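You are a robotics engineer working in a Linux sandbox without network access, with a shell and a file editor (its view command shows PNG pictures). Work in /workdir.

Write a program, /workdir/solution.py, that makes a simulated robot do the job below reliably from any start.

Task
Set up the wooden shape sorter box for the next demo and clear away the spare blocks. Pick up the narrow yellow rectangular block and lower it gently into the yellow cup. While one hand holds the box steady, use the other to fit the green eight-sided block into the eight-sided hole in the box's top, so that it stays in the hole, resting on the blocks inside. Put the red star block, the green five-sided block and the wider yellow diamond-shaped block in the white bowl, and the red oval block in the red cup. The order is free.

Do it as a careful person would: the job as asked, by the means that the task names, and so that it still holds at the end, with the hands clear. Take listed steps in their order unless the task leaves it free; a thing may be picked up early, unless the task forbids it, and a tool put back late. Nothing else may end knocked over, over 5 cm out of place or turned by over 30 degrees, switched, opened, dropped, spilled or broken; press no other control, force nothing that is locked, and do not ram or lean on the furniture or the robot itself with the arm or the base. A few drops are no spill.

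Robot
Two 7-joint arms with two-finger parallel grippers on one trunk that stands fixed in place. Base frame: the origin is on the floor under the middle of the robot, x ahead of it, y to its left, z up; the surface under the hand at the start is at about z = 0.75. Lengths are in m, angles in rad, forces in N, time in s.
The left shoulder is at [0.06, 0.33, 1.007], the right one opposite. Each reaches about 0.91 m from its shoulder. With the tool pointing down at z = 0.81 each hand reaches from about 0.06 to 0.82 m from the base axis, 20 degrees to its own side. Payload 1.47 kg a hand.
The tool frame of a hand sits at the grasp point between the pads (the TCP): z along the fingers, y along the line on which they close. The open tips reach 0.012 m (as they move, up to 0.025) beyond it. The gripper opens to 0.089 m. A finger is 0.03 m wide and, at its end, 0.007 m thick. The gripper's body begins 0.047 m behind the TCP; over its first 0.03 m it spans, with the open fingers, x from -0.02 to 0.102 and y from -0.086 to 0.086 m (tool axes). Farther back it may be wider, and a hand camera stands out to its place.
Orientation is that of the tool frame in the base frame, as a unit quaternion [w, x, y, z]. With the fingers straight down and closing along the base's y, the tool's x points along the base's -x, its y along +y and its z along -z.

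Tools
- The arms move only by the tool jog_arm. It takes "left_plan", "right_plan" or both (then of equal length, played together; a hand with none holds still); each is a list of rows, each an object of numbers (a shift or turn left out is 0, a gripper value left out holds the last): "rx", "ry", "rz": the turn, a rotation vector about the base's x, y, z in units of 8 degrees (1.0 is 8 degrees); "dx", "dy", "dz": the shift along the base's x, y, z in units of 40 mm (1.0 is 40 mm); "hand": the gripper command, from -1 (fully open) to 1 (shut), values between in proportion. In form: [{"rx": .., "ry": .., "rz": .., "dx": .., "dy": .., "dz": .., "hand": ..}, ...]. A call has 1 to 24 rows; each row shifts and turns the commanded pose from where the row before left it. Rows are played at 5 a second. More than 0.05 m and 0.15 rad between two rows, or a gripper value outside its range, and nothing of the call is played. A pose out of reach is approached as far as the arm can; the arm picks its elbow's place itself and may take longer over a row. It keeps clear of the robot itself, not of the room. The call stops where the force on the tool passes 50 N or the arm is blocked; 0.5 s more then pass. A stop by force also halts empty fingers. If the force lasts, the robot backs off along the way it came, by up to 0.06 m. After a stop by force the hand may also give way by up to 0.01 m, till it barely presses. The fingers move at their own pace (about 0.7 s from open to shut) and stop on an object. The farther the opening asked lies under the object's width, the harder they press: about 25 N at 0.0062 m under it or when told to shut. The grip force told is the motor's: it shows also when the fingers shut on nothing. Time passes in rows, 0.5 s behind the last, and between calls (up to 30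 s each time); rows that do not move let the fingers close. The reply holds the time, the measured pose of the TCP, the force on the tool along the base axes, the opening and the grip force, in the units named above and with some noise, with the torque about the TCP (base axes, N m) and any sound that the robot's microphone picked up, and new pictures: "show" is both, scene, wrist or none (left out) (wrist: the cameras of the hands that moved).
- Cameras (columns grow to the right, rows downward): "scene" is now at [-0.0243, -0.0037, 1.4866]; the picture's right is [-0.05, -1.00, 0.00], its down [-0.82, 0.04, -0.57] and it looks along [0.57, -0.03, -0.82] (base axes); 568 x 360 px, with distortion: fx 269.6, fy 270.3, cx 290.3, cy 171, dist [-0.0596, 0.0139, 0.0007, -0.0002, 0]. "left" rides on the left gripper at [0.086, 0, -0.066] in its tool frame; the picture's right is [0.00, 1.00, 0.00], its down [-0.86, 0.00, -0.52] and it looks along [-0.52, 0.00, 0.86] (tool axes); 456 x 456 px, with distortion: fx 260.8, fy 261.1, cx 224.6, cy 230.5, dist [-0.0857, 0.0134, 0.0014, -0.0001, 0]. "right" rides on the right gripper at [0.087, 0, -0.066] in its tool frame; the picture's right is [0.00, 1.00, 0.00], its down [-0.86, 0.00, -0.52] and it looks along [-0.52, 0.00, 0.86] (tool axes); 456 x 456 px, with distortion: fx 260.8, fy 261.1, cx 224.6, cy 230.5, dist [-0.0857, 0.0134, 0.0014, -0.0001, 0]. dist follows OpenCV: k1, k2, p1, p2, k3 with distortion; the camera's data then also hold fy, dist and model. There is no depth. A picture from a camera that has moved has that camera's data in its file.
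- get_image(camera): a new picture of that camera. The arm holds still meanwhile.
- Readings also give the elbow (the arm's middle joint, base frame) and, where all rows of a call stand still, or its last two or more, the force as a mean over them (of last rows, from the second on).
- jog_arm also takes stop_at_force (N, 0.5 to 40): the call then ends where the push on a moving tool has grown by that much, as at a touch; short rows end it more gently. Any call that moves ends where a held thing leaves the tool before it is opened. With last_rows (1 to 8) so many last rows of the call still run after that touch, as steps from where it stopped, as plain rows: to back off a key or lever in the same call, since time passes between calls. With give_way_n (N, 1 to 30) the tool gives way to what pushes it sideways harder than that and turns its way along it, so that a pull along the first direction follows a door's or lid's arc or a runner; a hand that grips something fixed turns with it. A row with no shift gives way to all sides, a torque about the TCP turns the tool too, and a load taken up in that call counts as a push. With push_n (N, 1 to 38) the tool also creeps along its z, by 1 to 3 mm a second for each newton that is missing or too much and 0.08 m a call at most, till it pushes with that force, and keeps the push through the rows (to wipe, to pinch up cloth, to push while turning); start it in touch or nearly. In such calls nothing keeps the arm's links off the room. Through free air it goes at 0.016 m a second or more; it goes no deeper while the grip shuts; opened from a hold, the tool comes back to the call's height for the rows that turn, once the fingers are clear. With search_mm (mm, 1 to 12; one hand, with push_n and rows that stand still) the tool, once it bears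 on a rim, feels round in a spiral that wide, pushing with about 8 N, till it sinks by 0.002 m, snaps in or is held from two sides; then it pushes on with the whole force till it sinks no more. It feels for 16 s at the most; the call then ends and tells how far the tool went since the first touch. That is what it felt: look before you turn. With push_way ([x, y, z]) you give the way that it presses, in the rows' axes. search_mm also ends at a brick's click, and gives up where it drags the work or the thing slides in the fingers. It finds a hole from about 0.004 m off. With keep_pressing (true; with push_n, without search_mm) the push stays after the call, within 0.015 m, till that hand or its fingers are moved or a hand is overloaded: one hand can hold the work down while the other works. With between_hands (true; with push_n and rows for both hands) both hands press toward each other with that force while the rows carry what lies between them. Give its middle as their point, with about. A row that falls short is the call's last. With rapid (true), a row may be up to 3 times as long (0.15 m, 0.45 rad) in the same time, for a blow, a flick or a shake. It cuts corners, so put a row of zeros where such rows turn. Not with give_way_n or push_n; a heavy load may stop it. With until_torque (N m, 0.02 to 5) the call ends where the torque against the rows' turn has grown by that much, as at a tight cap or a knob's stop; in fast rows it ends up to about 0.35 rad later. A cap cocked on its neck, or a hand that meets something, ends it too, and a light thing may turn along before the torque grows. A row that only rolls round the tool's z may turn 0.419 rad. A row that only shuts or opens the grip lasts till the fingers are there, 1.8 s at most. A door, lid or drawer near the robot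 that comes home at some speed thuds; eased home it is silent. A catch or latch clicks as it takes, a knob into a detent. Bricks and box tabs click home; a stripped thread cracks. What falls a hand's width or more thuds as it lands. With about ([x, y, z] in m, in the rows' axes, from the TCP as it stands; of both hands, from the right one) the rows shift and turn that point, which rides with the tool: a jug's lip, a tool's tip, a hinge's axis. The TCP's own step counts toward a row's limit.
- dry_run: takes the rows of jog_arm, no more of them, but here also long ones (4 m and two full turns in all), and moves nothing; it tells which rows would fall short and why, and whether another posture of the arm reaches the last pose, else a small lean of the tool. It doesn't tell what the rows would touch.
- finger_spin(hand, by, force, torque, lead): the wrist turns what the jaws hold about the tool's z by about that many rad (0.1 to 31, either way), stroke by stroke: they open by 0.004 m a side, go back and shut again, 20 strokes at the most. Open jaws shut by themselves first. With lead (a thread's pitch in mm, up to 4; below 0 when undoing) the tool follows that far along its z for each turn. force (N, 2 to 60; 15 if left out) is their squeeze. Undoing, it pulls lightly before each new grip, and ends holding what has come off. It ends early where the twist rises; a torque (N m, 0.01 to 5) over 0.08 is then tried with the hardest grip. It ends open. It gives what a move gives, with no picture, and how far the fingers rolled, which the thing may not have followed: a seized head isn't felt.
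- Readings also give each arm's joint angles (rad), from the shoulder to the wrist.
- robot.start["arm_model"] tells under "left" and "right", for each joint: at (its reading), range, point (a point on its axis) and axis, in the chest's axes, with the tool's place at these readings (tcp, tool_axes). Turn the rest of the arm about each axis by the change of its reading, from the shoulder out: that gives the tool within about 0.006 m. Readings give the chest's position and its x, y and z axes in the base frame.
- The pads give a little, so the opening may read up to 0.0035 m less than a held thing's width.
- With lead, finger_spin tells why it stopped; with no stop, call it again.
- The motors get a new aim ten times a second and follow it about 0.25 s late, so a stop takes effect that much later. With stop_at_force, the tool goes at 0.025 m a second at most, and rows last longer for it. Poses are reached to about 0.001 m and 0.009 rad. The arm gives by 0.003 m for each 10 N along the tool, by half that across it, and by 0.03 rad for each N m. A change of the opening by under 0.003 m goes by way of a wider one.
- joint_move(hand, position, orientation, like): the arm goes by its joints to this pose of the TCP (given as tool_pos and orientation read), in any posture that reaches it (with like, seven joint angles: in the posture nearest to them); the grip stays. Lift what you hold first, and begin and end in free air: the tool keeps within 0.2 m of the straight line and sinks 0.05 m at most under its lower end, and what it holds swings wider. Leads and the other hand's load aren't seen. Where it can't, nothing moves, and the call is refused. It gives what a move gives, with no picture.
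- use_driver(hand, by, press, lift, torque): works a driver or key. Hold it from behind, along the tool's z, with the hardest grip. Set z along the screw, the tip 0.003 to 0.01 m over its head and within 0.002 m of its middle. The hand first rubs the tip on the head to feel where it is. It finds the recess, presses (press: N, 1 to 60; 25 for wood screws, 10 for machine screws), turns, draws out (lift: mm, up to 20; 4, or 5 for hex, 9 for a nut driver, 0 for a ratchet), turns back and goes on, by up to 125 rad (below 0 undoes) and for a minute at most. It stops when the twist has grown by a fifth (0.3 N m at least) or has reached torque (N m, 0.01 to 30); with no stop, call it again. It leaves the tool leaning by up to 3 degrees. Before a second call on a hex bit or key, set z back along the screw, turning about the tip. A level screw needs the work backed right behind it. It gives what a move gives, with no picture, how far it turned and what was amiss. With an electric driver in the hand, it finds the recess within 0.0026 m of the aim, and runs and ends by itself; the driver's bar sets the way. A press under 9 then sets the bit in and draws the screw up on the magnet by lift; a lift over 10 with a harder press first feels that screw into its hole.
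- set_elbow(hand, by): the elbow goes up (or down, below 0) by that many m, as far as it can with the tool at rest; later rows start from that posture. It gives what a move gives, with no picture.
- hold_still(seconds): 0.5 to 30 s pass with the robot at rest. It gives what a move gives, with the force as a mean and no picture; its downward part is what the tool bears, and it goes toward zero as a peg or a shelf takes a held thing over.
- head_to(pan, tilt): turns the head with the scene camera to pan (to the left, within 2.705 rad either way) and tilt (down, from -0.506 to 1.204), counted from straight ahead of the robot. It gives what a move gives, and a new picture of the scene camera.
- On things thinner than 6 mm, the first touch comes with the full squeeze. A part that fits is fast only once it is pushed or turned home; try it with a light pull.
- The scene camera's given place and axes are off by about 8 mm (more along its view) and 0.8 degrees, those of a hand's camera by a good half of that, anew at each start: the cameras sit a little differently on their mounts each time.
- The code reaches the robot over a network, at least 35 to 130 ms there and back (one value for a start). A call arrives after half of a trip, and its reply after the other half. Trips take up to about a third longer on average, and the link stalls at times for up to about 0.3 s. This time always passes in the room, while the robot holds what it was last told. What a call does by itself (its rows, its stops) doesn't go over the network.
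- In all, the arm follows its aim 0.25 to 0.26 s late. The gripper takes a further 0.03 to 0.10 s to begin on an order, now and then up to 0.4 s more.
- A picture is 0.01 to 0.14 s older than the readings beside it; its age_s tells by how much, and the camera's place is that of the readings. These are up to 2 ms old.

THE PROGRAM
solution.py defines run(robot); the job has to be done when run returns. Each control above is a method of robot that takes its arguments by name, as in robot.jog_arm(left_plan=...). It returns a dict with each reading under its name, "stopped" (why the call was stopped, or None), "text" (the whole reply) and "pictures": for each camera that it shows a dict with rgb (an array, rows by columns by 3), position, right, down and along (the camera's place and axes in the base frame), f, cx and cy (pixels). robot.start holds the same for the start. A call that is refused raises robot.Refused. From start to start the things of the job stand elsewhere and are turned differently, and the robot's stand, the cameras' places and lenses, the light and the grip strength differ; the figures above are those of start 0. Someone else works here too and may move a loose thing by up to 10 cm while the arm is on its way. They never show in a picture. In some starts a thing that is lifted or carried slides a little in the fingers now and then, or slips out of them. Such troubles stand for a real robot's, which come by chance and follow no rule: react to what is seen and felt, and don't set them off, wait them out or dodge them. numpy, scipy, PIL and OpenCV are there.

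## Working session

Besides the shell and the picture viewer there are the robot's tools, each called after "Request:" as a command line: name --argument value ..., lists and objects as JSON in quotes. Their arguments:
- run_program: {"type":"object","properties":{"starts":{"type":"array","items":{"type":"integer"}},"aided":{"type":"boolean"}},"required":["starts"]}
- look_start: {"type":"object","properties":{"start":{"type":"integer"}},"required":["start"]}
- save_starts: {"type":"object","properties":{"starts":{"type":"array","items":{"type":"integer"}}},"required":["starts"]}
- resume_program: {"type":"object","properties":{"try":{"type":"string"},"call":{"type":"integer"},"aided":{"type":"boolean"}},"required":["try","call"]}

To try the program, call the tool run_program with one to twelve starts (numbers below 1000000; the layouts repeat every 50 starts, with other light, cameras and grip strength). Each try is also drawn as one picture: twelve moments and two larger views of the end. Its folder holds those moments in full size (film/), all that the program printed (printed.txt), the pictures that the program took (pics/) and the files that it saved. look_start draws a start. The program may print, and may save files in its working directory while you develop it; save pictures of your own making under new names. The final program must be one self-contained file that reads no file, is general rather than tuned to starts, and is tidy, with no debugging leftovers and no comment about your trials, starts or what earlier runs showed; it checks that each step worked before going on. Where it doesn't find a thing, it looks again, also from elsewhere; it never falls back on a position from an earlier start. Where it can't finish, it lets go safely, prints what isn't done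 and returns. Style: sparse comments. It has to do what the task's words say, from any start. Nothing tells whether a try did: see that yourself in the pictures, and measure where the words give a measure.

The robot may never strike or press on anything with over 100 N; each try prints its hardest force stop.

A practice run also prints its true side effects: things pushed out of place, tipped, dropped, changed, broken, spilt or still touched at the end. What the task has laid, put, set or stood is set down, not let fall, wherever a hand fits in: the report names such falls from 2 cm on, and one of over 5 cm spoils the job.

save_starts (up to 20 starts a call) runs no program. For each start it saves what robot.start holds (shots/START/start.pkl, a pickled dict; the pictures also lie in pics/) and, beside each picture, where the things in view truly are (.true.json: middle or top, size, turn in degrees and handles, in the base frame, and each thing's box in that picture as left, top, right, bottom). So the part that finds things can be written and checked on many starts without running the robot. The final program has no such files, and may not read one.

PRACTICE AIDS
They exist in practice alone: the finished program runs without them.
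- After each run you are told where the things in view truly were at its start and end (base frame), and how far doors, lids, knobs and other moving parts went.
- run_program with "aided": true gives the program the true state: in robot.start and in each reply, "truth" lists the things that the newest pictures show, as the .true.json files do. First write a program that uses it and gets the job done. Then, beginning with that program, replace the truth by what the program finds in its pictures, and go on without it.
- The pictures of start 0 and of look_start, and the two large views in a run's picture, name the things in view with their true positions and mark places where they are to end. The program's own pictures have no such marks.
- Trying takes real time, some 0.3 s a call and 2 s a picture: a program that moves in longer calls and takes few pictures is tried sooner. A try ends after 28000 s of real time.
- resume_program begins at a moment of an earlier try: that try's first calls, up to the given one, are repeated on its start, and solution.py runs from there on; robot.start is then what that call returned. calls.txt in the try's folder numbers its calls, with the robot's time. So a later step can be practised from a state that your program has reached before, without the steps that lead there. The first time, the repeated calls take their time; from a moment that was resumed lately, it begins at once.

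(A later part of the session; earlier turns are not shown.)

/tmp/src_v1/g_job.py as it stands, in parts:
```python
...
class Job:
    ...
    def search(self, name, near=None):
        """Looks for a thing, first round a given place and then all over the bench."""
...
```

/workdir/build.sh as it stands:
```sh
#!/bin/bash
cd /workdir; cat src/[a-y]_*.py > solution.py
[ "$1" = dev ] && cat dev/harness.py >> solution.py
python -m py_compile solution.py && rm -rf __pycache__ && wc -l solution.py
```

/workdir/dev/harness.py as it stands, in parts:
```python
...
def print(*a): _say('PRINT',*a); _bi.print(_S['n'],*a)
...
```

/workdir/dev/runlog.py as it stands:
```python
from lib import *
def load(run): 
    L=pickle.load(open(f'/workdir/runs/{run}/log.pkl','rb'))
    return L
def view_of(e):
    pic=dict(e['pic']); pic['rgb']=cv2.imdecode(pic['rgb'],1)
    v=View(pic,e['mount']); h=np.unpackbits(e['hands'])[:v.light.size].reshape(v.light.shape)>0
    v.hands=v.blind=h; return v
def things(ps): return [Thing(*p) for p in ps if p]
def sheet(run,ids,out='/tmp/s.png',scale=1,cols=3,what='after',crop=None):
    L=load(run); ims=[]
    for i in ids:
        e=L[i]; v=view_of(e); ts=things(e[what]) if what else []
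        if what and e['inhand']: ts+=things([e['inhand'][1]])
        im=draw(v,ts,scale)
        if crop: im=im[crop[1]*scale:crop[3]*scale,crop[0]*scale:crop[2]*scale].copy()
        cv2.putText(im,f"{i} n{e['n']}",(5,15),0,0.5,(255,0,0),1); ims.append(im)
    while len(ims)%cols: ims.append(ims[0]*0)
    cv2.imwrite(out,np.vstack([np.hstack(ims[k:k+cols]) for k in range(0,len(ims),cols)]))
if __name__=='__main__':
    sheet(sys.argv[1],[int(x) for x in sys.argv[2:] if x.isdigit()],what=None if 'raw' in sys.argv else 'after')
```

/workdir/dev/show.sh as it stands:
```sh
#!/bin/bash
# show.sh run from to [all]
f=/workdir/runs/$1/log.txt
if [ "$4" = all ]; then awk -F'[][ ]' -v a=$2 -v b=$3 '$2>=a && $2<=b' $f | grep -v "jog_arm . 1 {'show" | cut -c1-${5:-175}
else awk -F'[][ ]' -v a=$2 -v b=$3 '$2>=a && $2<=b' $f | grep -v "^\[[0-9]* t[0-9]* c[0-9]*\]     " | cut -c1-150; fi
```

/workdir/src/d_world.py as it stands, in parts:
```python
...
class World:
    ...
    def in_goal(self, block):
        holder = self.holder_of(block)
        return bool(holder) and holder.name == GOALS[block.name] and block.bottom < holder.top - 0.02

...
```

View /tmp/s.png

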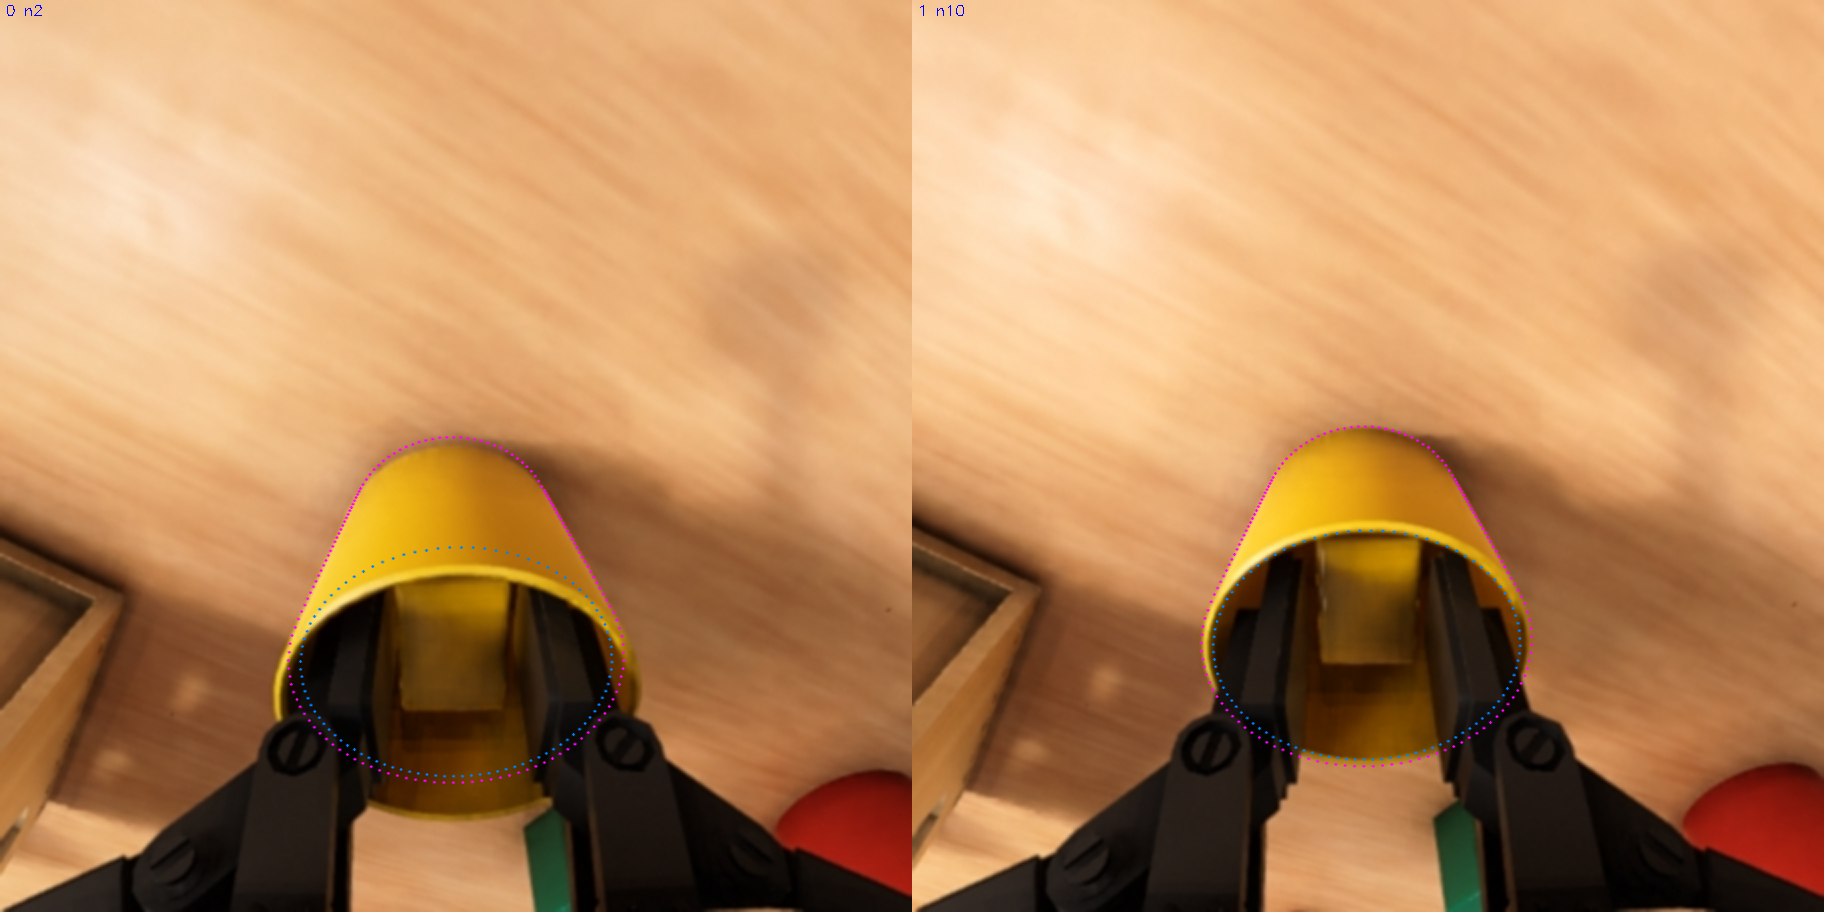

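```bash
cd /workdir && ./build.sh dev; cat > dev/sum.sh <<'E'
#!/bin/bash
# sum.sh prefix : the notable lines of each try
for d in /workdir/runs/$1_start*; do echo "# $(basename $d)"; grep -hE "PRINT|LOST|NOT SEEN|push_home|in_goal.*octagon|STOP .*(50|blocked|left the)" $d/log.txt | cut -c1-125 | head -${2:-12}
grep -h slip_out $d/log.txt | awk '{printf "%s ", $6} END{print ""}'
python - $d/log.txt <<'P'
import re,sys
out=[]
for l in open(sys.argv[1]):
    m=re.search(r'\[(\d+) .*fit +(\d+) s([-\d.]+) moved \[(.*?)\] \[(.*?)\]',l)
    if m:
        a=[float(x) for x in m[4].split()]; b=[float(x) for x in m[5].split()]
        if max(map(abs,a))>3 or max(map(abs,b))>6 or float(m[3])<0.34: out.append(f'{m[1]}:s{m[3]} {a} {b}')
    m=re.search(r'\[(\d+) .*see (\d+) ([a-z ]+) \[.* sp(\d+) ERR \[(.*?)\]',l)
    if m and max(abs(float(x)) for x in m[5].split())>max(3,int(m[4])): out.append(f'see{m[2]} {m[3]} sp{m[4]} {m[5]}')
if out: print('  ',' | '.join(out[:8]))
P
done
E
chmod +x dev/sum.sh
```

```text
1634 solution.py
```

Request:
run_program --starts '[4,8,9,10,11,12,13,14]' --aided true

```text
start 4: the program ran to its end; ended at 366 s after 185 calls; force stops 0; side effects: none; picture: runs/016_start4/film.png
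truly, at the start (base frame, m): rectangle block middle [0.502, 0.181, 0.913], turned 162.0 degrees; cup yellow top [0.68, -0.013, 0.754], turned 41.0 degrees; shape sorter box middle [0.537, 0.144, 0.821], turned 178.0 degrees; octagon block middle [0.656, 0.242, 0.77], turned 8.0 degrees; octagon hole top [0.566, 0.174, 0.886], turned 178.0 degrees; star block middle [0.415, 0.119, 0.77], turned 121.0 degrees; bowl top [0.481, -0.334, 0.757], turned -170.0 degrees; pentagon block middle [0.563, -0.135, 0.77], turned 101.0 degrees; diamond block middle [0.327, 0.031, 0.77], turned 83.0 degrees; oval block middle [0.427, -0.115, 0.77], turned 126.0 degrees; cup red top [0.626, -0.264, 0.754], turned 1.0 degrees; clover block middle [0.565, 0.183, 0.839], turned -92.0 degrees; sliding lid middle [0.598, 0.141, 0.829], slid to -0.0 (shut 0.0, open 0.12); hexagon block middle [0.565, 0.183, 0.805], turned 178.0 degrees
truly, at the end (base frame, m): rectangle block middle [0.681, -0.012, 0.774], turned 119.0 degrees; cup yellow top [0.68, -0.013, 0.754], turned 41.0 degrees; shape sorter box middle [0.537, 0.145, 0.821], turned 178.0 degrees; octagon block middle [0.565, 0.175, 0.876], turned 43.0 degrees; octagon hole top [0.566, 0.176, 0.886], turned 178.0 degrees; star block middle [0.46, -0.314, 0.785], turned 91.0 degrees; bowl top [0.477, -0.334, 0.757], turned -167.0 degrees; pentagon block middle [0.449, -0.358, 0.793], turned 132.0 degrees; diamond block middle [0.486, -0.345, 0.777], turned 2.0 degrees; oval block middle [0.627, -0.263, 0.774], turned 103.0 degrees; cup red top [0.626, -0.263, 0.754], turned 2.0 degrees; round peg middle [0.489, -0.49, 0.784], turned -90.0 degrees; square peg middle [0.489, -0.54, 0.784], turned -90.0 degrees; sorting tray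 middle [0.454, -0.55, 0.762], turned -90.0 degrees; hexagonal peg middle [0.489, -0.59, 0.784], turned -90.0 degrees; bowl middle [0.477, -0.334, 0.778], turned -167.0 degrees
truly, parts that move: sliding lid slides from 0 (shut) to 120 (open) mm: -0 at the start, -0 to -0 on the way, -0 at the end

start 8: the program ran to its end; ended at 387 s after 200 calls; force stops 0; side effects: none; picture: runs/016_start8/film.png
truly, at the start (base frame, m): rectangle block middle [0.758, 0.243, 0.913], turned 131.0 degrees; cup yellow top [0.797, 0.017, 0.754], turned -93.0 degrees; shape sorter box middle [0.77, 0.194, 0.821], turned 147.0 degrees; octagon block middle [0.407, 0.33, 0.77], turned 110.0 degrees; octagon hole top [0.811, 0.205, 0.886], turned 147.0 degrees; star block middle [0.462, 0.164, 0.77], turned -129.0 degrees; bowl top [0.522, -0.369, 0.757], turned 81.0 degrees; pentagon block middle [0.593, -0.003, 0.77], turned 131.0 degrees; diamond block middle [0.456, 0.033, 0.77], turned 162.0 degrees; oval block middle [0.651, -0.104, 0.77], turned -133.0 degrees; cup red top [0.713, -0.248, 0.754], turned 147.0 degrees
truly, at the end (base frame, m): rectangle block middle [0.799, 0.018, 0.774], turned 91.0 degrees; cup yellow top [0.797, 0.017, 0.754], turned -91.0 degrees; shape sorter box middle [0.77, 0.194, 0.821], turned 147.0 degrees; octagon block middle [0.811, 0.204, 0.877], turned -167.0 degrees; octagon hole top [0.811, 0.205, 0.886], turned 147.0 degrees; star block middle [0.509, -0.389, 0.782], turned -158.0 degrees; bowl top [0.525, -0.375, 0.757], turned 83.0 degrees; pentagon block middle [0.546, -0.394, 0.786], turned 70.0 degrees; diamond block middle [0.535, -0.362, 0.778], turned 169.0 degrees; oval block middle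 [0.714, -0.247, 0.774], turned -91.0 degrees; round peg middle [0.535, -0.518, 0.784], turned -90.0 degrees; square peg middle [0.535, -0.568, 0.784], turned -90.0 degrees; sorting tray middle [0.5, -0.578, 0.762], turned -90.0 degrees; hexagonal peg middle [0.535, -0.618, 0.784], turned -90.0 degrees; bowl middle [0.525, -0.375, 0.778], turned 83.0 degrees
truly, parts that move: sliding lid slides from 0 (shut) to 120 (open) mm: -0 at the start, -0 to -0 on the way, -0 at the end; controller turret turns from 0 (shut) to -50 (open) degrees: 0 at the start, 0 to 0 on the way, 0 at the end

start 9: the program ran to its end; ended at 480 s after 247 calls; force stops 0; side effects: none; picture: runs/016_start9/film.png
truly, at the start (base frame, m): rectangle block middle [0.596, 0.117, 0.913], turned 160.0 degrees; cup yellow top [0.738, -0.074, 0.754], turned -166.0 degrees; shape sorter box middle [0.63, 0.08, 0.821], turned 176.0 degrees; octagon block middle [0.429, 0.145, 0.77], turned -1.0 degrees; octagon hole top [0.66, 0.11, 0.886], turned 176.0 degrees; star block middle [0.467, -0.281, 0.77], turned -104.0 degrees; bowl top [0.776, -0.312, 0.757], turned -167.0 degrees; pentagon block middle [0.511, -0.113, 0.77], turned 121.0 degrees; diamond block middle [0.439, -0.36, 0.77], turned 54.0 degrees; oval block middle [0.659, -0.072, 0.77], turned 9.0 degrees; cup red top [0.803, -0.169, 0.754], turned -89.0 degrees; clover block middle [0.659, 0.118, 0.839], turned -94.0 degrees
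truly, at the end (base frame, m): rectangle block middle [0.741, -0.074, 0.774], turned 90.0 degrees; cup yellow top [0.738, -0.075, 0.754], turned -167.0 degrees; shape sorter box middle [0.63, 0.08, 0.821], turned 177.0 degrees; octagon block middle [0.659, 0.11, 0.876], turned 87.0 degrees; octagon hole top [0.659, 0.11, 0.886], turned 177.0 degrees; star block middle [0.797, -0.324, 0.782], turned -53.0 degrees; bowl top [0.783, -0.311, 0.757], turned -168.0 degrees; pentagon block middle [0.807, -0.29, 0.789], turned -15.0 degrees; diamond block middle [0.769, -0.303, 0.777], turned 33.0 degrees; oval block middle [0.805, -0.167, 0.774], turned 119.0 degrees; cup red top [0.803, -0.168, 0.754], turned -89.0 degrees; round peg middle [0.597, -0.54, 0.784], turned -90.0 degrees
truly, parts that move: sliding lid slides from 0 (shut) to 120 (open) mm: -0 at the start, -0 to -0 on the way, -0 at the end
18 rectangle: no grasp has room.
19 rectangle: no grasp has room.
20 rectangle: no grasp has room.
21 rectangle: no grasp has room.
22 rectangle: no grasp has room.
23 rectangle: no grasp has room.
24 rectangle: no grasp has room.
43 oval: there is no room to set it down.

start 10: the program ran to its end; ended at 415 s after 215 calls; force stops 0; side effects: none; picture: runs/016_start10/film.png
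truly, at the start (base frame, m): rectangle block middle [0.719, 0.283, 0.913], turned 124.0 degrees; cup yellow top [0.541, 0.092, 0.754], turned -148.0 degrees; shape sorter box middle [0.725, 0.233, 0.821], turned 140.0 degrees; octagon block middle [0.384, 0.25, 0.77], turned 4.0 degrees; octagon hole top [0.767, 0.239, 0.886], turned 140.0 degrees; star block middle [0.368, 0.083, 0.77], turned 67.0 degrees; bowl top [0.542, -0.317, 0.757], turned 144.0 degrees; pentagon block middle [0.397, -0.104, 0.77], turned 82.0 degrees; diamond block middle [0.445, -0.021, 0.77], turned 70.0 degrees; oval block middle [0.634, 0.034, 0.77], turned 109.0 degrees; cup red top [0.731, -0.377, 0.754], turned -131.0 degrees; nesting cup middle [0.541, 0.092, 0.78], turned -148.0 degrees; bowl middle [0.542, -0.317, 0.778], turned 144.0 degrees
truly, at the end (base frame, m): rectangle block middle [0.538, 0.094, 0.774], turned -105.0 degrees; shape sorter box middle [0.725, 0.233, 0.821], turned 140.0 degrees; octagon block middle [0.766, 0.239, 0.876], turned 95.0 degrees; octagon hole top [0.767, 0.239, 0.886], turned 140.0 degrees; star block middle [0.563, -0.327, 0.781], turned -50.0 degrees; bowl top [0.549, -0.315, 0.757], turned 141.0 degrees; pentagon block middle [0.571, -0.293, 0.788], turned 70.0 degrees; diamond block middle [0.534, -0.307, 0.778], turned 34.0 degrees; oval block middle [0.731, -0.377, 0.774], turned 90.0 degrees; cup red top [0.731, -0.377, 0.754], turned -131.0 degrees; round peg middle [0.537, -0.49, 0.784], turned -90.0 degrees; square peg middle [0.537, -0.54, 0.784], turned -90.0 degrees; sorting tray middle [0.502, -0.55, 0.762], turned -90.0 degrees; hexagonal peg middle [0.537, -0.59, 0.784], turned -90.0 degrees
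truly, parts that move: sliding lid slides from 0 (shut) to 120 (open) mm: -0 at the start, -0 to -0 on the way, -0 at the end; controller turret turns from 0 (shut) to -50 (open) degrees: 0 at the start, 0 to 0 on the way, 0 at the end
165 octagon: the hole can't be reached with this grasp.

start 11: the program ran to its end; ended at 5951 s after 2295 calls; force stops 14, the hardest at 73 N; side effects: block octagon is still touched; picture: runs/016_start11/film.png
truly, at the start (base frame, m): rectangle block middle [0.374, 0.129, 0.913], turned -80.0 degrees; cup yellow top [0.632, -0.024, 0.754], turned -8.0 degrees; shape sorter box middle [0.389, 0.177, 0.821], turned -64.0 degrees; octagon block middle [0.564, 0.265, 0.77], turned 105.0 degrees; octagon hole top [0.349, 0.188, 0.886], turned -64.0 degrees; star block middle [0.456, -0.031, 0.77], turned -116.0 degrees; bowl top [0.386, -0.346, 0.757], turned -175.0 degrees; pentagon block middle [0.49, -0.213, 0.77], turned -157.0 degrees; diamond block middle [0.348, -0.064, 0.77], turned 132.0 degrees; oval block middle [0.518, -0.128, 0.77], turned -76.0 degrees; cup red top [0.583, -0.446, 0.754], turned 25.0 degrees; clover block middle [0.342, 0.183, 0.839], turned 26.0 degrees; sliding lid middle [0.363, 0.232, 0.829], slid to -0.0 (shut 0.0, open 0.12); parallelogram block middle [0.363, 0.132, 0.779], turned -60.0 degrees; triangle block middle [0.443, 0.163, 0.779], turned -30.0 degrees; square block middle [0.342, 0.183, 0.774], turned -64.0 degrees
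truly, at the end (base frame, m): rectangle block middle [0.06, 0.165, 0.065], turned -134.0 degrees; cup yellow top [0.632, -0.024, 0.754], turned -8.0 degrees; shape sorter box middle [0.398, 0.137, 0.821], turned -82.0 degrees; octagon block middle [0.282, 0.499, 1.095], turned -151.0 degrees; star block middle [0.583, -0.162, 0.77], turned -42.0 degrees; bowl top [0.382, -0.348, 0.757], turned -175.0 degrees; pentagon block middle [0.361, -0.35, 0.781], turned 170.0 degrees; diamond block middle [0.398, -0.35, 0.777], turned 58.0 degrees; oval block middle [0.583, -0.446, 0.774], turned -106.0 degrees; cup red top [0.583, -0.446, 0.754], turned 25.0 degrees; round peg middle [0.414, -0.54, 0.784], turned -90.0 degrees; square peg middle [0.414, -0.59, 0.784], turned -90.0 degrees; hexagonal peg middle [0.414, -0.64, 0.784], turned -90.0 degrees; sorting tray middle [0.379, -0.6, 0.762], turned -90.0 degrees; bowl middle [0.382, -0.348, 0.778], turned -175.0 degrees; nesting cup middle [0.583, -0.446, 0.781], turned 25.0 degrees
truly, parts that move: sliding lid slides from 0 (shut) to 120 (open) mm: -0 at the start, -0 to -0 on the way, -0 at the end
.
863 octagon: the target did not keep still.
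956 octagon: the target did not keep still.
1079 octagon: it did not go into the hole.
1169 octagon: it did not go into the hole.
1269 octagon: the target did not keep still.
1325 octagon: it did not go into the hole.
1430 octagon: the target did not keep still.
1473 rectangle: the left arm was stopped: stopped in row 15 (left hand): the force on the tool passed its limit at 52 N (the readings are from after the stop); the commanded pose is now the measured one.
1476 rectangle: the left arm was stopped: stopped in row 4 (left hand): the force on the tool passed its limit at 73 N (the readings are from after the stop); the commanded pose is now the measured one.
1479 rectangle: the left arm was stopped: stopped in row 3 (left hand): the force on the tool passed its limit at 50 N (the readings are from after the stop); the commanded pose is now the measured one.
1482 rectangle: the left arm was stopped: stopped in row 4 (left hand): the force on the tool passed its limit at 55 N (the readings are from after the stop); the commanded pose is now the measured one.
1485 rectangle: the left arm was stopped: stopped in row 3 (left hand): the force on the tool passed its limit at 50 N (the readings are from after the stop); the commanded pose is now the measured one.
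1488 rectangle: the left arm was stopped: stopped in row 4 (left hand): the force on the tool passed its limit at 55 N (the readings are from after the stop); the commanded pose is now the measured one.
1491 rectangle: the left arm was stopped: stopped in row 4 (left hand): the force on the tool passed its limit at 53 N (the readings are from after the stop); the commanded pose is now the measured one.
1513 star: the other arm is in the way.
1544 star: the other arm is in the way.
1551 star: the other arm is in the way.
1588 star: the other arm is in the way.
1595 star: the other arm is in the way.
1618 star: there is no room to set it down.
1642 star: there is no room to set it down.
1771 octagon: the target did not keep still.
1856 octagon: the target did not keep still.
1949 octagon: the target did not keep still.
2065 octagon: the target did not keep still.
2158 octagon: the target did not keep still.
2247 octagon: the target did not keep still.
2259 octagon: it met something on the way down.
2295 Not done: the rectangle block is not in the yellow cup.
2295 Not done: the star block is not in the bowl.
2295 Not done: the octagon block is not in the box.

start 12: the program ran to its end; ended at 368 s after 183 calls; force stops 0; side effects: none; picture: runs/016_start12/film.png
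truly, at the start (base frame, m): rectangle block middle [0.587, 0.161, 0.913], turned -7.0 degrees; cup yellow top [0.709, 0.115, 0.754], turned -65.0 degrees; shape sorter box middle [0.545, 0.19, 0.821], turned 9.0 degrees; octagon block middle [0.344, 0.137, 0.77], turned -94.0 degrees; octagon hole top [0.523, 0.154, 0.886], turned 9.0 degrees; star block middle [0.432, -0.107, 0.77], turned -23.0 degrees; bowl top [0.497, -0.379, 0.757], turned 32.0 degrees; pentagon block middle [0.505, 0.009, 0.77], turned 72.0 degrees; diamond block middle [0.513, -0.153, 0.77], turned -44.0 degrees; oval block middle [0.4, -0.226, 0.77], turned 134.0 degrees
truly, at the end (base frame, m): rectangle block middle [0.707, 0.115, 0.774], turned 75.0 degrees; cup yellow top [0.709, 0.115, 0.754], turned -65.0 degrees; shape sorter box middle [0.545, 0.19, 0.821], turned 9.0 degrees; octagon block middle [0.524, 0.155, 0.876], turned -124.0 degrees; octagon hole top [0.523, 0.154, 0.886], turned 9.0 degrees; star block middle [0.471, -0.382, 0.784], turned -36.0 degrees; bowl top [0.494, -0.387, 0.757], turned 26.0 degrees; pentagon block middle [0.507, -0.412, 0.787], turned 18.0 degrees; diamond block middle [0.506, -0.378, 0.777], turned -31.0 degrees; oval block middle [0.651, -0.135, 0.774], turned 103.0 degrees; cup red top [0.652, -0.135, 0.754], turned 14.0 degrees; round peg middle [0.456, -0.54, 0.784], turned -90.0 degrees; square peg middle [0.456, -0.59, 0.784], turned -90.0 degrees; sorting tray middle [0.421, -0.6, 0.762], turned -90.0 degrees; hexagonal peg middle [0.456, -0.64, 0.784], turned -90.0 degrees; bowl middle [0.494, -0.387, 0.778], turned 26.0 degrees
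truly, parts that move: sliding lid slides from 0 (shut) to 120 (open) mm: -0 at the start, -0 to -0 on the way, -0 at the end

start 13: the program ran to its end; ended at 400 s after 196 calls; force stops 0; side effects: none; picture: runs/016_start13/film.png
truly, at the start (base frame, m): rectangle block middle [0.507, 0.108, 0.913], turned 131.0 degrees; cup yellow top [0.739, -0.254, 0.754], turned -109.0 degrees; shape sorter box middle [0.519, 0.059, 0.821], turned 147.0 degrees; octagon block middle [0.497, 0.237, 0.77], turned -40.0 degrees; octagon hole top [0.559, 0.07, 0.886], turned 147.0 degrees; star block middle [0.336, -0.322, 0.77], turned 172.0 degrees; bowl top [0.568, -0.403, 0.757], turned 3.0 degrees; pentagon block middle [0.503, -0.131, 0.77], turned 155.0 degrees; diamond block middle [0.446, -0.315, 0.77], turned 84.0 degrees; oval block middle [0.343, -0.006, 0.77], turned -56.0 degrees; cup red top [0.599, -0.233, 0.754], turned 7.0 degrees; clover block middle [0.563, 0.078, 0.839], turned -123.0 degrees; sliding lid middle [0.57, 0.025, 0.829], slid to -0.0 (shut 0.0, open 0.12); triangle block middle [0.466, 0.043, 0.779], turned -179.0 degrees; hexagon block middle [0.563, 0.078, 0.805], turned 147.0 degrees; trapezoid block middle [0.527, 0.003, 0.779], turned -33.0 degrees
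truly, at the end (base frame, m): rectangle block middle [0.74, -0.253, 0.774], turned 119.0 degrees; cup yellow top [0.739, -0.254, 0.754], turned -109.0 degrees; shape sorter box middle [0.519, 0.059, 0.821], turned 147.0 degrees; octagon block middle [0.559, 0.07, 0.876], turned -33.0 degrees; octagon hole top [0.559, 0.07, 0.886], turned 147.0 degrees; star block middle [0.574, -0.431, 0.783], turned 134.0 degrees; bowl top [0.565, -0.409, 0.757], turned 6.0 degrees; pentagon block middle [0.535, -0.421, 0.789], turned 96.0 degrees; diamond block middle [0.562, -0.395, 0.777], turned 4.0 degrees; oval block middle [0.601, -0.236, 0.774], turned 45.0 degrees; cup red top [0.599, -0.234, 0.754], turned 7.0 degrees; round peg middle [0.423, -0.59, 0.784], turned -90.0 degrees; square peg middle [0.423, -0.64, 0.784], turned -90.0 degrees; sorting tray middle [0.388, -0.65, 0.762], turned -90.0 degrees; hexagonal peg middle [0.423, -0.69, 0.784], turned -90.0 degrees; bowl middle [0.565, -0.409, 0.778], turned 6.0 degrees
truly, parts that move: sliding lid slides from 0 (shut) to 120 (open) mm: -0 at the start, -0 to -0 on the way, -0 at the end

start 14: the program ran to its end; ended at 378 s after 181 calls; force stops 0; side effects: none; picture: runs/016_start14/film.png
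truly, at the start (base frame, m): rectangle block middle [0.667, 0.121, 0.913], turned 135.0 degrees; cup yellow top [0.627, -0.175, 0.754], turned -101.0 degrees; shape sorter box middle [0.682, 0.073, 0.821], turned 151.0 degrees; octagon block middle [0.378, 0.157, 0.77], turned -179.0 degrees; octagon hole top [0.721, 0.087, 0.886], turned 151.0 degrees; star block middle [0.48, 0.124, 0.77], turned -169.0 degrees; bowl top [0.389, -0.309, 0.757], turned -151.0 degrees; pentagon block middle [0.416, -0.174, 0.77], turned -51.0 degrees; diamond block middle [0.377, -0.098, 0.77], turned 88.0 degrees; oval block middle [0.504, 0.01, 0.77], turned 92.0 degrees; cup red top [0.736, -0.133, 0.754], turned 72.0 degrees; bowl middle [0.389, -0.309, 0.778], turned -151.0 degrees; round power plug middle [0.668, 0.521, 0.771], turned -100.0 degrees; network plug middle [0.672, 0.497, 0.776], turned -100.0 degrees
truly, at the end (base frame, m): rectangle block middle [0.627, -0.176, 0.774], turned 30.0 degrees; cup yellow top [0.627, -0.175, 0.754], turned -101.0 degrees; shape sorter box middle [0.682, 0.073, 0.821], turned 151.0 degrees; octagon block middle [0.721, 0.087, 0.876], turned -29.0 degrees; octagon hole top [0.721, 0.087, 0.886], turned 151.0 degrees; star block middle [0.376, -0.274, 0.783], turned 85.0 degrees; bowl top [0.382, -0.3, 0.757], turned -155.0 degrees; pentagon block middle [0.358, -0.311, 0.786], turned -73.0 degrees; diamond block middle [0.392, -0.311, 0.777], turned 30.0 degrees; oval block middle [0.74, -0.114, 0.774], turned -101.0 degrees; cup red top [0.744, -0.123, 0.754], turned 78.0 degrees; bowl middle [0.382, -0.3, 0.778], turned -155.0 degrees; round peg middle [0.55, -0.54, 0.784], turned -90.0 degrees; square peg middle [0.55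, -0.59, 0.784], turned -90.0 degrees; sorting tray middle [0.515, -0.6, 0.762], turned -90.0 degrees; hexagonal peg middle [0.55, -0.64, 0.784], turned -90.0 degrees
truly, parts that move: sliding lid slides from 0 (shut) to 120 (open) mm: -0 at the start, -0 to -0 on the way, -0 at the end
65 oval: it slipped out of the fingers.
```

```bash
cd /workdir; dev/sum.sh 016
```

```text
# 016_start10
[165 t323 c62] PRINT octagon: the hole can't be reached with this grasp.
[210 t399 c68]  in_goal 51 octagon [0.767 0.239 0.88 ] s0.49 sp4 ERR [ 2.5 -0.1  4. ] 0 tilt 0/1
s0.91 s0.50 s0.94 s0.49 
# 016_start11
[18 t40 c14]   see 3 box LOST
[18 t40 c16]   see 4 rectangle LOST
[28 t77 c22]   see 10 box LOST
[30 t92 c26]     jog_arm r 23   pos [0.4176, 0.0848, 0.899] f [0.8, -2.1, 3.4] w 0.0889 0.1 J [ 0.4  0.4  0.5  1.8 -0.2  1.  
[30 t92 c26] PRINT rectangle: the right arm was stopped: stopped in row 23 (right hand): the force on the tool passed its lim
[38 t102 c30]   see 11 rectangle LOST
[39 t107 c30]     jog_arm r 13   pos [0.4071, 0.0753, 0.9455] f [-0.5, 0.1, 2.4] w 0.0389 0.5 J [ 0.4  0.3  0.5  1.8 -0.2  1.
[39 t107 c30] PRINT rectangle: the right arm was stopped: stopped in row 4 (right hand): the held thing left the tool; the co
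[45 t120 c32]  in_goal 13 rectangle NOT SEEN
[68 t169 c40]   see 23 box LOST
[83 t213 c54] PRINT rectangle: the rectangle was not found.
[89 t231 c57]  in_goal 32 rectangle NOT SEEN
s0.89 s0.51 
   see1 rectangle sp8 -9.2  4.2 -1.5 | see3 rectangle sp8  -34.8   57.5 -143.  | see10 rectangle sp8   39.9  -49.5 -143.  | see26 bowl sp10  9.6 14.2 | see64 bowl sp10 11.3 14.1 | see83 bowl sp10 10.4 14.  | see100 rectangle sp10  316.9 -112.1  696.5 | see117 rectangle sp5  336.2 -518.   710. 
# 016_start12
[179 t354 c67]  in_goal 46 octagon [0.524 0.156 0.877] s0.67 sp4 ERR [0.3 1.3 0. ] -4 tilt 0/1
s0.72 s0.50 s0.92 s0.50 
   88:s0.64 [-0.4, -0.2, 4.5] [0.1, 0.9, 0.5]
# 016_start13
[11 t27 c10]   see 2 oval LOST
[19 t50 c13]   see 5 star LOST
[192 t388 c74]  in_goal 49 octagon [0.558 0.07  0.877] s0.66 sp4 ERR [-0.6 -0.4  1. ] -0 tilt 0/2
s0.92 s0.60 s0.90 s0.66 
   33:s0.45 [-0.4, -0.1, 4.2] [0.5, 2.3, -0.3] | 35:s0.45 [-5.7, 0.3, 3.4] [0.5, -21.6, 1.4] | 39:s0.53 [4.9, 0.0, -2.4] [-0.3, 21.5, 0.3]
# 016_start14
[64 t149 c33]     jog_arm r 3   pos [0.7374, -0.1331, 0.8912] f [-0.1, -0.1, 0.0] w 0.0 22.8 J [ 0.7  0.9 -0.7  1.   0.6  1.2
[65 t150 c33] PRINT oval: it slipped out of the fingers.
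[177 t364 c76]  in_goal 45 octagon [0.72  0.09  0.877] s0.35 sp3 ERR [-0.6  1.6  1. ] 0 tilt 0/4
s0.92 s0.65 
   63:s0.38 [1.3, -1.3, 5.6] [0.6, -6.9, 0.7] | 86:s0.74 [-1.2, 0.4, 5.1] [-0.3, 1.0, 0.6] | 161:s0.60 [1.3, -1.0, 3.3] [1.7, 0.8, -2.6]
# 016_start4
[181 t355 c71]  in_goal 45 octagon [0.566 0.176 0.877] s0.68 sp3 ERR [1.  1.3 1. ] 0 tilt 0/2
s0.99 s0.62 s0.96 s0.47 
   see8 oval sp9 0.9 9.6 0.  | 58:s0.44 [-0.6, 0.1, 5.2] [0.3, -0.0, 0.5]
# 016_start8
[185 t358 c60]  in_goal 46 octagon [0.814 0.205 0.889] s0.86 sp3 ERR [ 3.3  1.5 13. ] -2 tilt 0/3
[185 t358 c60] == push_home []
[194 t370 c60]  in_goal 47 octagon [0.811 0.205 0.88 ] s0.52 sp4 ERR [0.4 1.1 4. ] -1 tilt 0/2
s0.99 s0.75 s0.96 s0.50 
   163:s0.47 [3.7, -0.7, -1.4] [0.3, 3.0, 0.2] | 175:s0.38 [-3.1, 0.3, 1.7] [-0.0, -3.1, -0.5]
# 016_start9
[18 t51 c16] PRINT rectangle: no grasp has room.
[19 t57 c17] PRINT rectangle: no grasp has room.
[20 t59 c17] PRINT rectangle: no grasp has room.
[21 t62 c17] PRINT rectangle: no grasp has room.
[22 t64 c17] PRINT rectangle: no grasp has room.
[23 t66 c17] PRINT rectangle: no grasp has room.
[24 t68 c17] PRINT rectangle: no grasp has room.
[29 t79 c21]   see 6 diamond LOST
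[43 t104 c25] PRINT oval: there is no room to set it down.
[87 t174 c33]  in_goal 22 diamond NOT SEEN
[215 t421 c71]  in_goal 55 octagon [0.66  0.111 0.877] s0.66 sp3 ERR [1.5 0.8 1. ] -1 tilt 0/2
s0.96 s0.52 s0.96 s0.72 
   see0 rectangle sp10   52.4  -69.3 -143.  | see0 diamond sp12 299.8 255.6   0.  | 41:s0.43 [-8.4, 0.4, 5.1] [0.2, -7.3, 0.1] | 43:s0.45 [6.9, 0.0, -4.0] [-0.4, 10.1, 2.0]
```

```bash
cd /workdir && dev/show.sh 016_start11 9 40 | grep -vE "see [0-9]+ (red cup|bowl|oval|star|pentagon|octagon|yellow cup)" | cut -c1-135; dev/show.sh 016_start9 9 18 | grep -E "box|rectangle|diamond|yellow" | cut -c1-125; cd dev; OMP_NUM_THREADS=1 python -c "
from runlog import *
sheet('016_start11',[0,1,2,3,4,10],cols=3,scale=1)"
```

```text
[10 t25 c1]  calibrate left False [0. 0. 0. 0. 0. 0.]
[10 t25 c1]  travel left [0.33 0.05 1.05 0.   0.3  0.  ]
[12 t28 c2]  calibrate left False [0. 0. 0. 0. 0. 0.]
[12 t28 c2]  travel left [ 0.45  0.36  1.05 -0.5   0.3  -0.1 ]
[14 t32 c2]  calibrate left False [0. 0. 0. 0. 0. 0.]
[14 t32 c2]  travel left [ 0.7   0.12  1.05 -0.4   0.45 -0.1 ]
[16 t36 c2]  calibrate left False [0. 0. 0. 0. 0. 0.]
[16 t36 c2]  travel left [0.52 0.   1.03 0.   0.4  0.  ]
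[18 t40 c2]  calibrate left False [0. 0. 0. 0. 0. 0.]
[18 t40 c8]   see 0 box [0.389 0.178 0.822] s0.79 sp8 ERR [-0.4  1.3  0.5] -1 tilt 0/0
[18 t40 c8]   see 0 rectangle [0.371 0.127 0.912] LYING s0.63 sp7 ERR [-3.1 -1.7 -1.5] 1 tilt 90/0
[18 t40 c8]   see 0 diamond [ 0.347 -0.065  0.77 ] s0.64 sp11 ERR [-1.5 -1.   0. ] -1 tilt 0/0
[18 t40 c9]   see 1 box [0.385 0.181 0.822] s0.89 sp10 ERR [-4.4  4.5  0.5] -1 tilt 0/0
[18 t40 c9]   see 1 rectangle [0.365 0.133 0.912] LYING s0.71 sp8 ERR [-9.2  4.2 -1.5] -2 tilt 90/0
[18 t40 c9]   see 1 diamond [ 0.345 -0.063  0.77 ] s0.71 sp11 ERR [-3.1  1.1  0. ] -0 tilt 0/0
[18 t40 c10]   see 2 box [0.383 0.181 0.822] s0.74 sp9 ERR [-5.9  4.2  0.5] -1 tilt 0/0
[18 t40 c10]   see 2 diamond [ 0.342 -0.063  0.77 ] s0.70 sp11 ERR [-5.5  1.2  0. ] -1 tilt 0/0
[18 t40 c14]   see 3 box LOST
[18 t40 c14]   see 3 rectangle [0.339 0.186 0.77 ] s0.59 sp8 ERR [ -34.8   57.5 -143. ] -90 tilt 0/0
[18 t40 c14]   see 3 diamond [ 0.348 -0.064  0.77 ] s0.81 sp8 ERR [ 0.4 -0.1  0. ] 0 tilt 0/0
[18 t40 c16]   see 4 box [0.386 0.175 0.822] s0.62 sp7 ERR [-3.  -2.4  0.5] -1 tilt 0/0
[18 t40 c16]   see 4 rectangle LOST
[18 t40 c17]   see 6 diamond [ 0.344 -0.062  0.77 ] s0.75 sp8 ERR [-4.2  1.6  0. ] -1 tilt 0/0
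[18 t40 c17] == survey []
[18 t40 c17]  travel left [0.28 0.5  1.1  0.5  0.   0.  ]
[19 t59 c17]  travel right [ 0.42 -0.24  1.12  0.    0.3   0.  ]
[21 t62 c17]  travel right [ 0.6  -0.26  1.12  0.    0.3   0.  ]
[23 t65 c17]  travel right [ 0.58 -0.2   1.1   0.    0.65  0.  ]
[25 t68 c18]  calibrate right True [-2.936  1.07  -5.215 -4.612 -3.536 -0.121]
[25 t68 c18]   see 7 diamond [ 0.35  -0.065  0.77 ] s0.81 sp10 ERR [ 1.8 -0.9  0. ] 1 tilt 0/0
[25 t68 c19]   see 9 diamond [ 0.351 -0.065  0.77 ] s0.49 sp11 ERR [ 3.3 -0.9  0. ] -1 tilt 0/0
[25 t68 c19] == transfer ['rectangle']
[25 t68 c19] == pick ['rectangle']
[25 t68 c19]  travel right [ 0.28 -0.5   1.1  -0.5   0.    0.  ]
[26 t73 c19]  travel left [ 0.286  0.214  1.05  -0.475  0.267 -0.137]
[28 t77 c22]   see 10 box LOST
[28 t77 c22]   see 10 rectangle [0.414 0.079 0.77 ] s0.55 sp8 ERR [  39.9  -49.5 -143. ] -1 tilt 0/0
[28 t77 c22]   see 10 diamond [ 0.349 -0.068  0.77 ] s0.67 sp9 ERR [ 1.2 -3.5  0. ] 0 tilt 0/0
[28 t77 c26]  grasp rectangle right [ 0.414  0.079  0.8    0.15  -0.    -0.   ] cost 3.7 direct True w 0.023
[28 t77 c26]  travel left [0.28 0.5  1.1  0.5  0.   0.  ]
[29 t86 c26]  travel right [0.414 0.079 0.885 0.15  0.    0.   ]
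[30 t92 c26] PRINT rectangle: the right arm was stopped: stopped in row 23 (right hand): the force on the tool passed its limit at 50 N
[30 t92 c26] == regroup []
[32 t96 c26] == pick ['rectangle']
[32 t96 c26]  grasp rectangle right [ 0.414  0.079  0.8    0.15  -0.    -0.   ] cost 2.2 direct True w 0.023
[32 t96 c26]  travel right [0.414 0.079 0.885 0.15  0.    0.   ]
[38 t102 c30]   see 11 rectangle LOST
[38 t102 c30]   see 11 diamond [ 0.349 -0.063  0.77 ] s0.63 sp6 ERR [1.2 1.2 0. ] 0 tilt 0/0
[38 t102 c30]  travel right [0.375 0.034 1.05  0.858 0.196 0.227]
[39 t107 c30] PRINT rectangle: the right arm was stopped: stopped in row 4 (right hand): the held thing left the tool; the commanded po
[39 t107 c30] == regroup []
[10 t26 c7]   see 0 rectangle [0.648 0.048 0.77 ] s0.44 sp10 ERR [  52.4  -69.3 -143. ] 89 tilt 0/0
[10 t26 c7]   see 0 diamond [ 0.739 -0.104  0.77 ] s0.35 sp12 ERR [299.8 255.6   0. ] -77 tilt 0/0
[10 t26 c11]   see 1 box [0.63  0.08  0.822] s0.97 sp8 ERR [-0.3 -0.1  0.5] 0 tilt 0/0
[10 t26 c11]   see 1 yellow cup [ 0.738 -0.074  0.78 ] s1.01 sp9 ERR [ 0.3 -0.3]
[10 t26 c11]   see 1 rectangle [0.596 0.116 0.913] s0.77 sp6 ERR [-0.2 -0.8  0. ] 1 tilt 0/0
[10 t26 c12]   see 2 box [0.63  0.08  0.822] s0.93 sp8 ERR [-0.  -0.3  0.5] 0 tilt 0/0
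[10 t26 c12]   see 2 yellow cup [ 0.738 -0.075  0.78 ] s1.01 sp9 ERR [ 0.2 -0.7]
[10 t26 c12]   see 2 rectangle [0.596 0.117 0.913] s0.63 sp6 ERR [-0.1 -0.5  0. ] 0 tilt 0/0
[18 t51 c13]   see 3 yellow cup [ 0.739 -0.074  0.78 ] s0.92 sp11 ERR [1.3 0.4]
[18 t51 c14]   see 4 yellow cup [ 0.739 -0.073  0.78 ] s1.01 sp10 ERR [1.2 1.5]
[18 t51 c14]   see 5 box [0.63  0.08  0.822] s0.88 sp10 ERR [0.2 0.4 0.5] 1 tilt 0/0
[18 t51 c15]   see 5 yellow cup [ 0.739 -0.073  0.78 ] s1.01 sp9 ERR [1.5 1.3]
[18 t51 c15] == transfer ['rectangle']
[18 t51 c15] == pick ['rectangle']
[18 t51 c16]  grasp rectangle NONE
[18 t51 c16] PRINT rectangle: no grasp has room.
```

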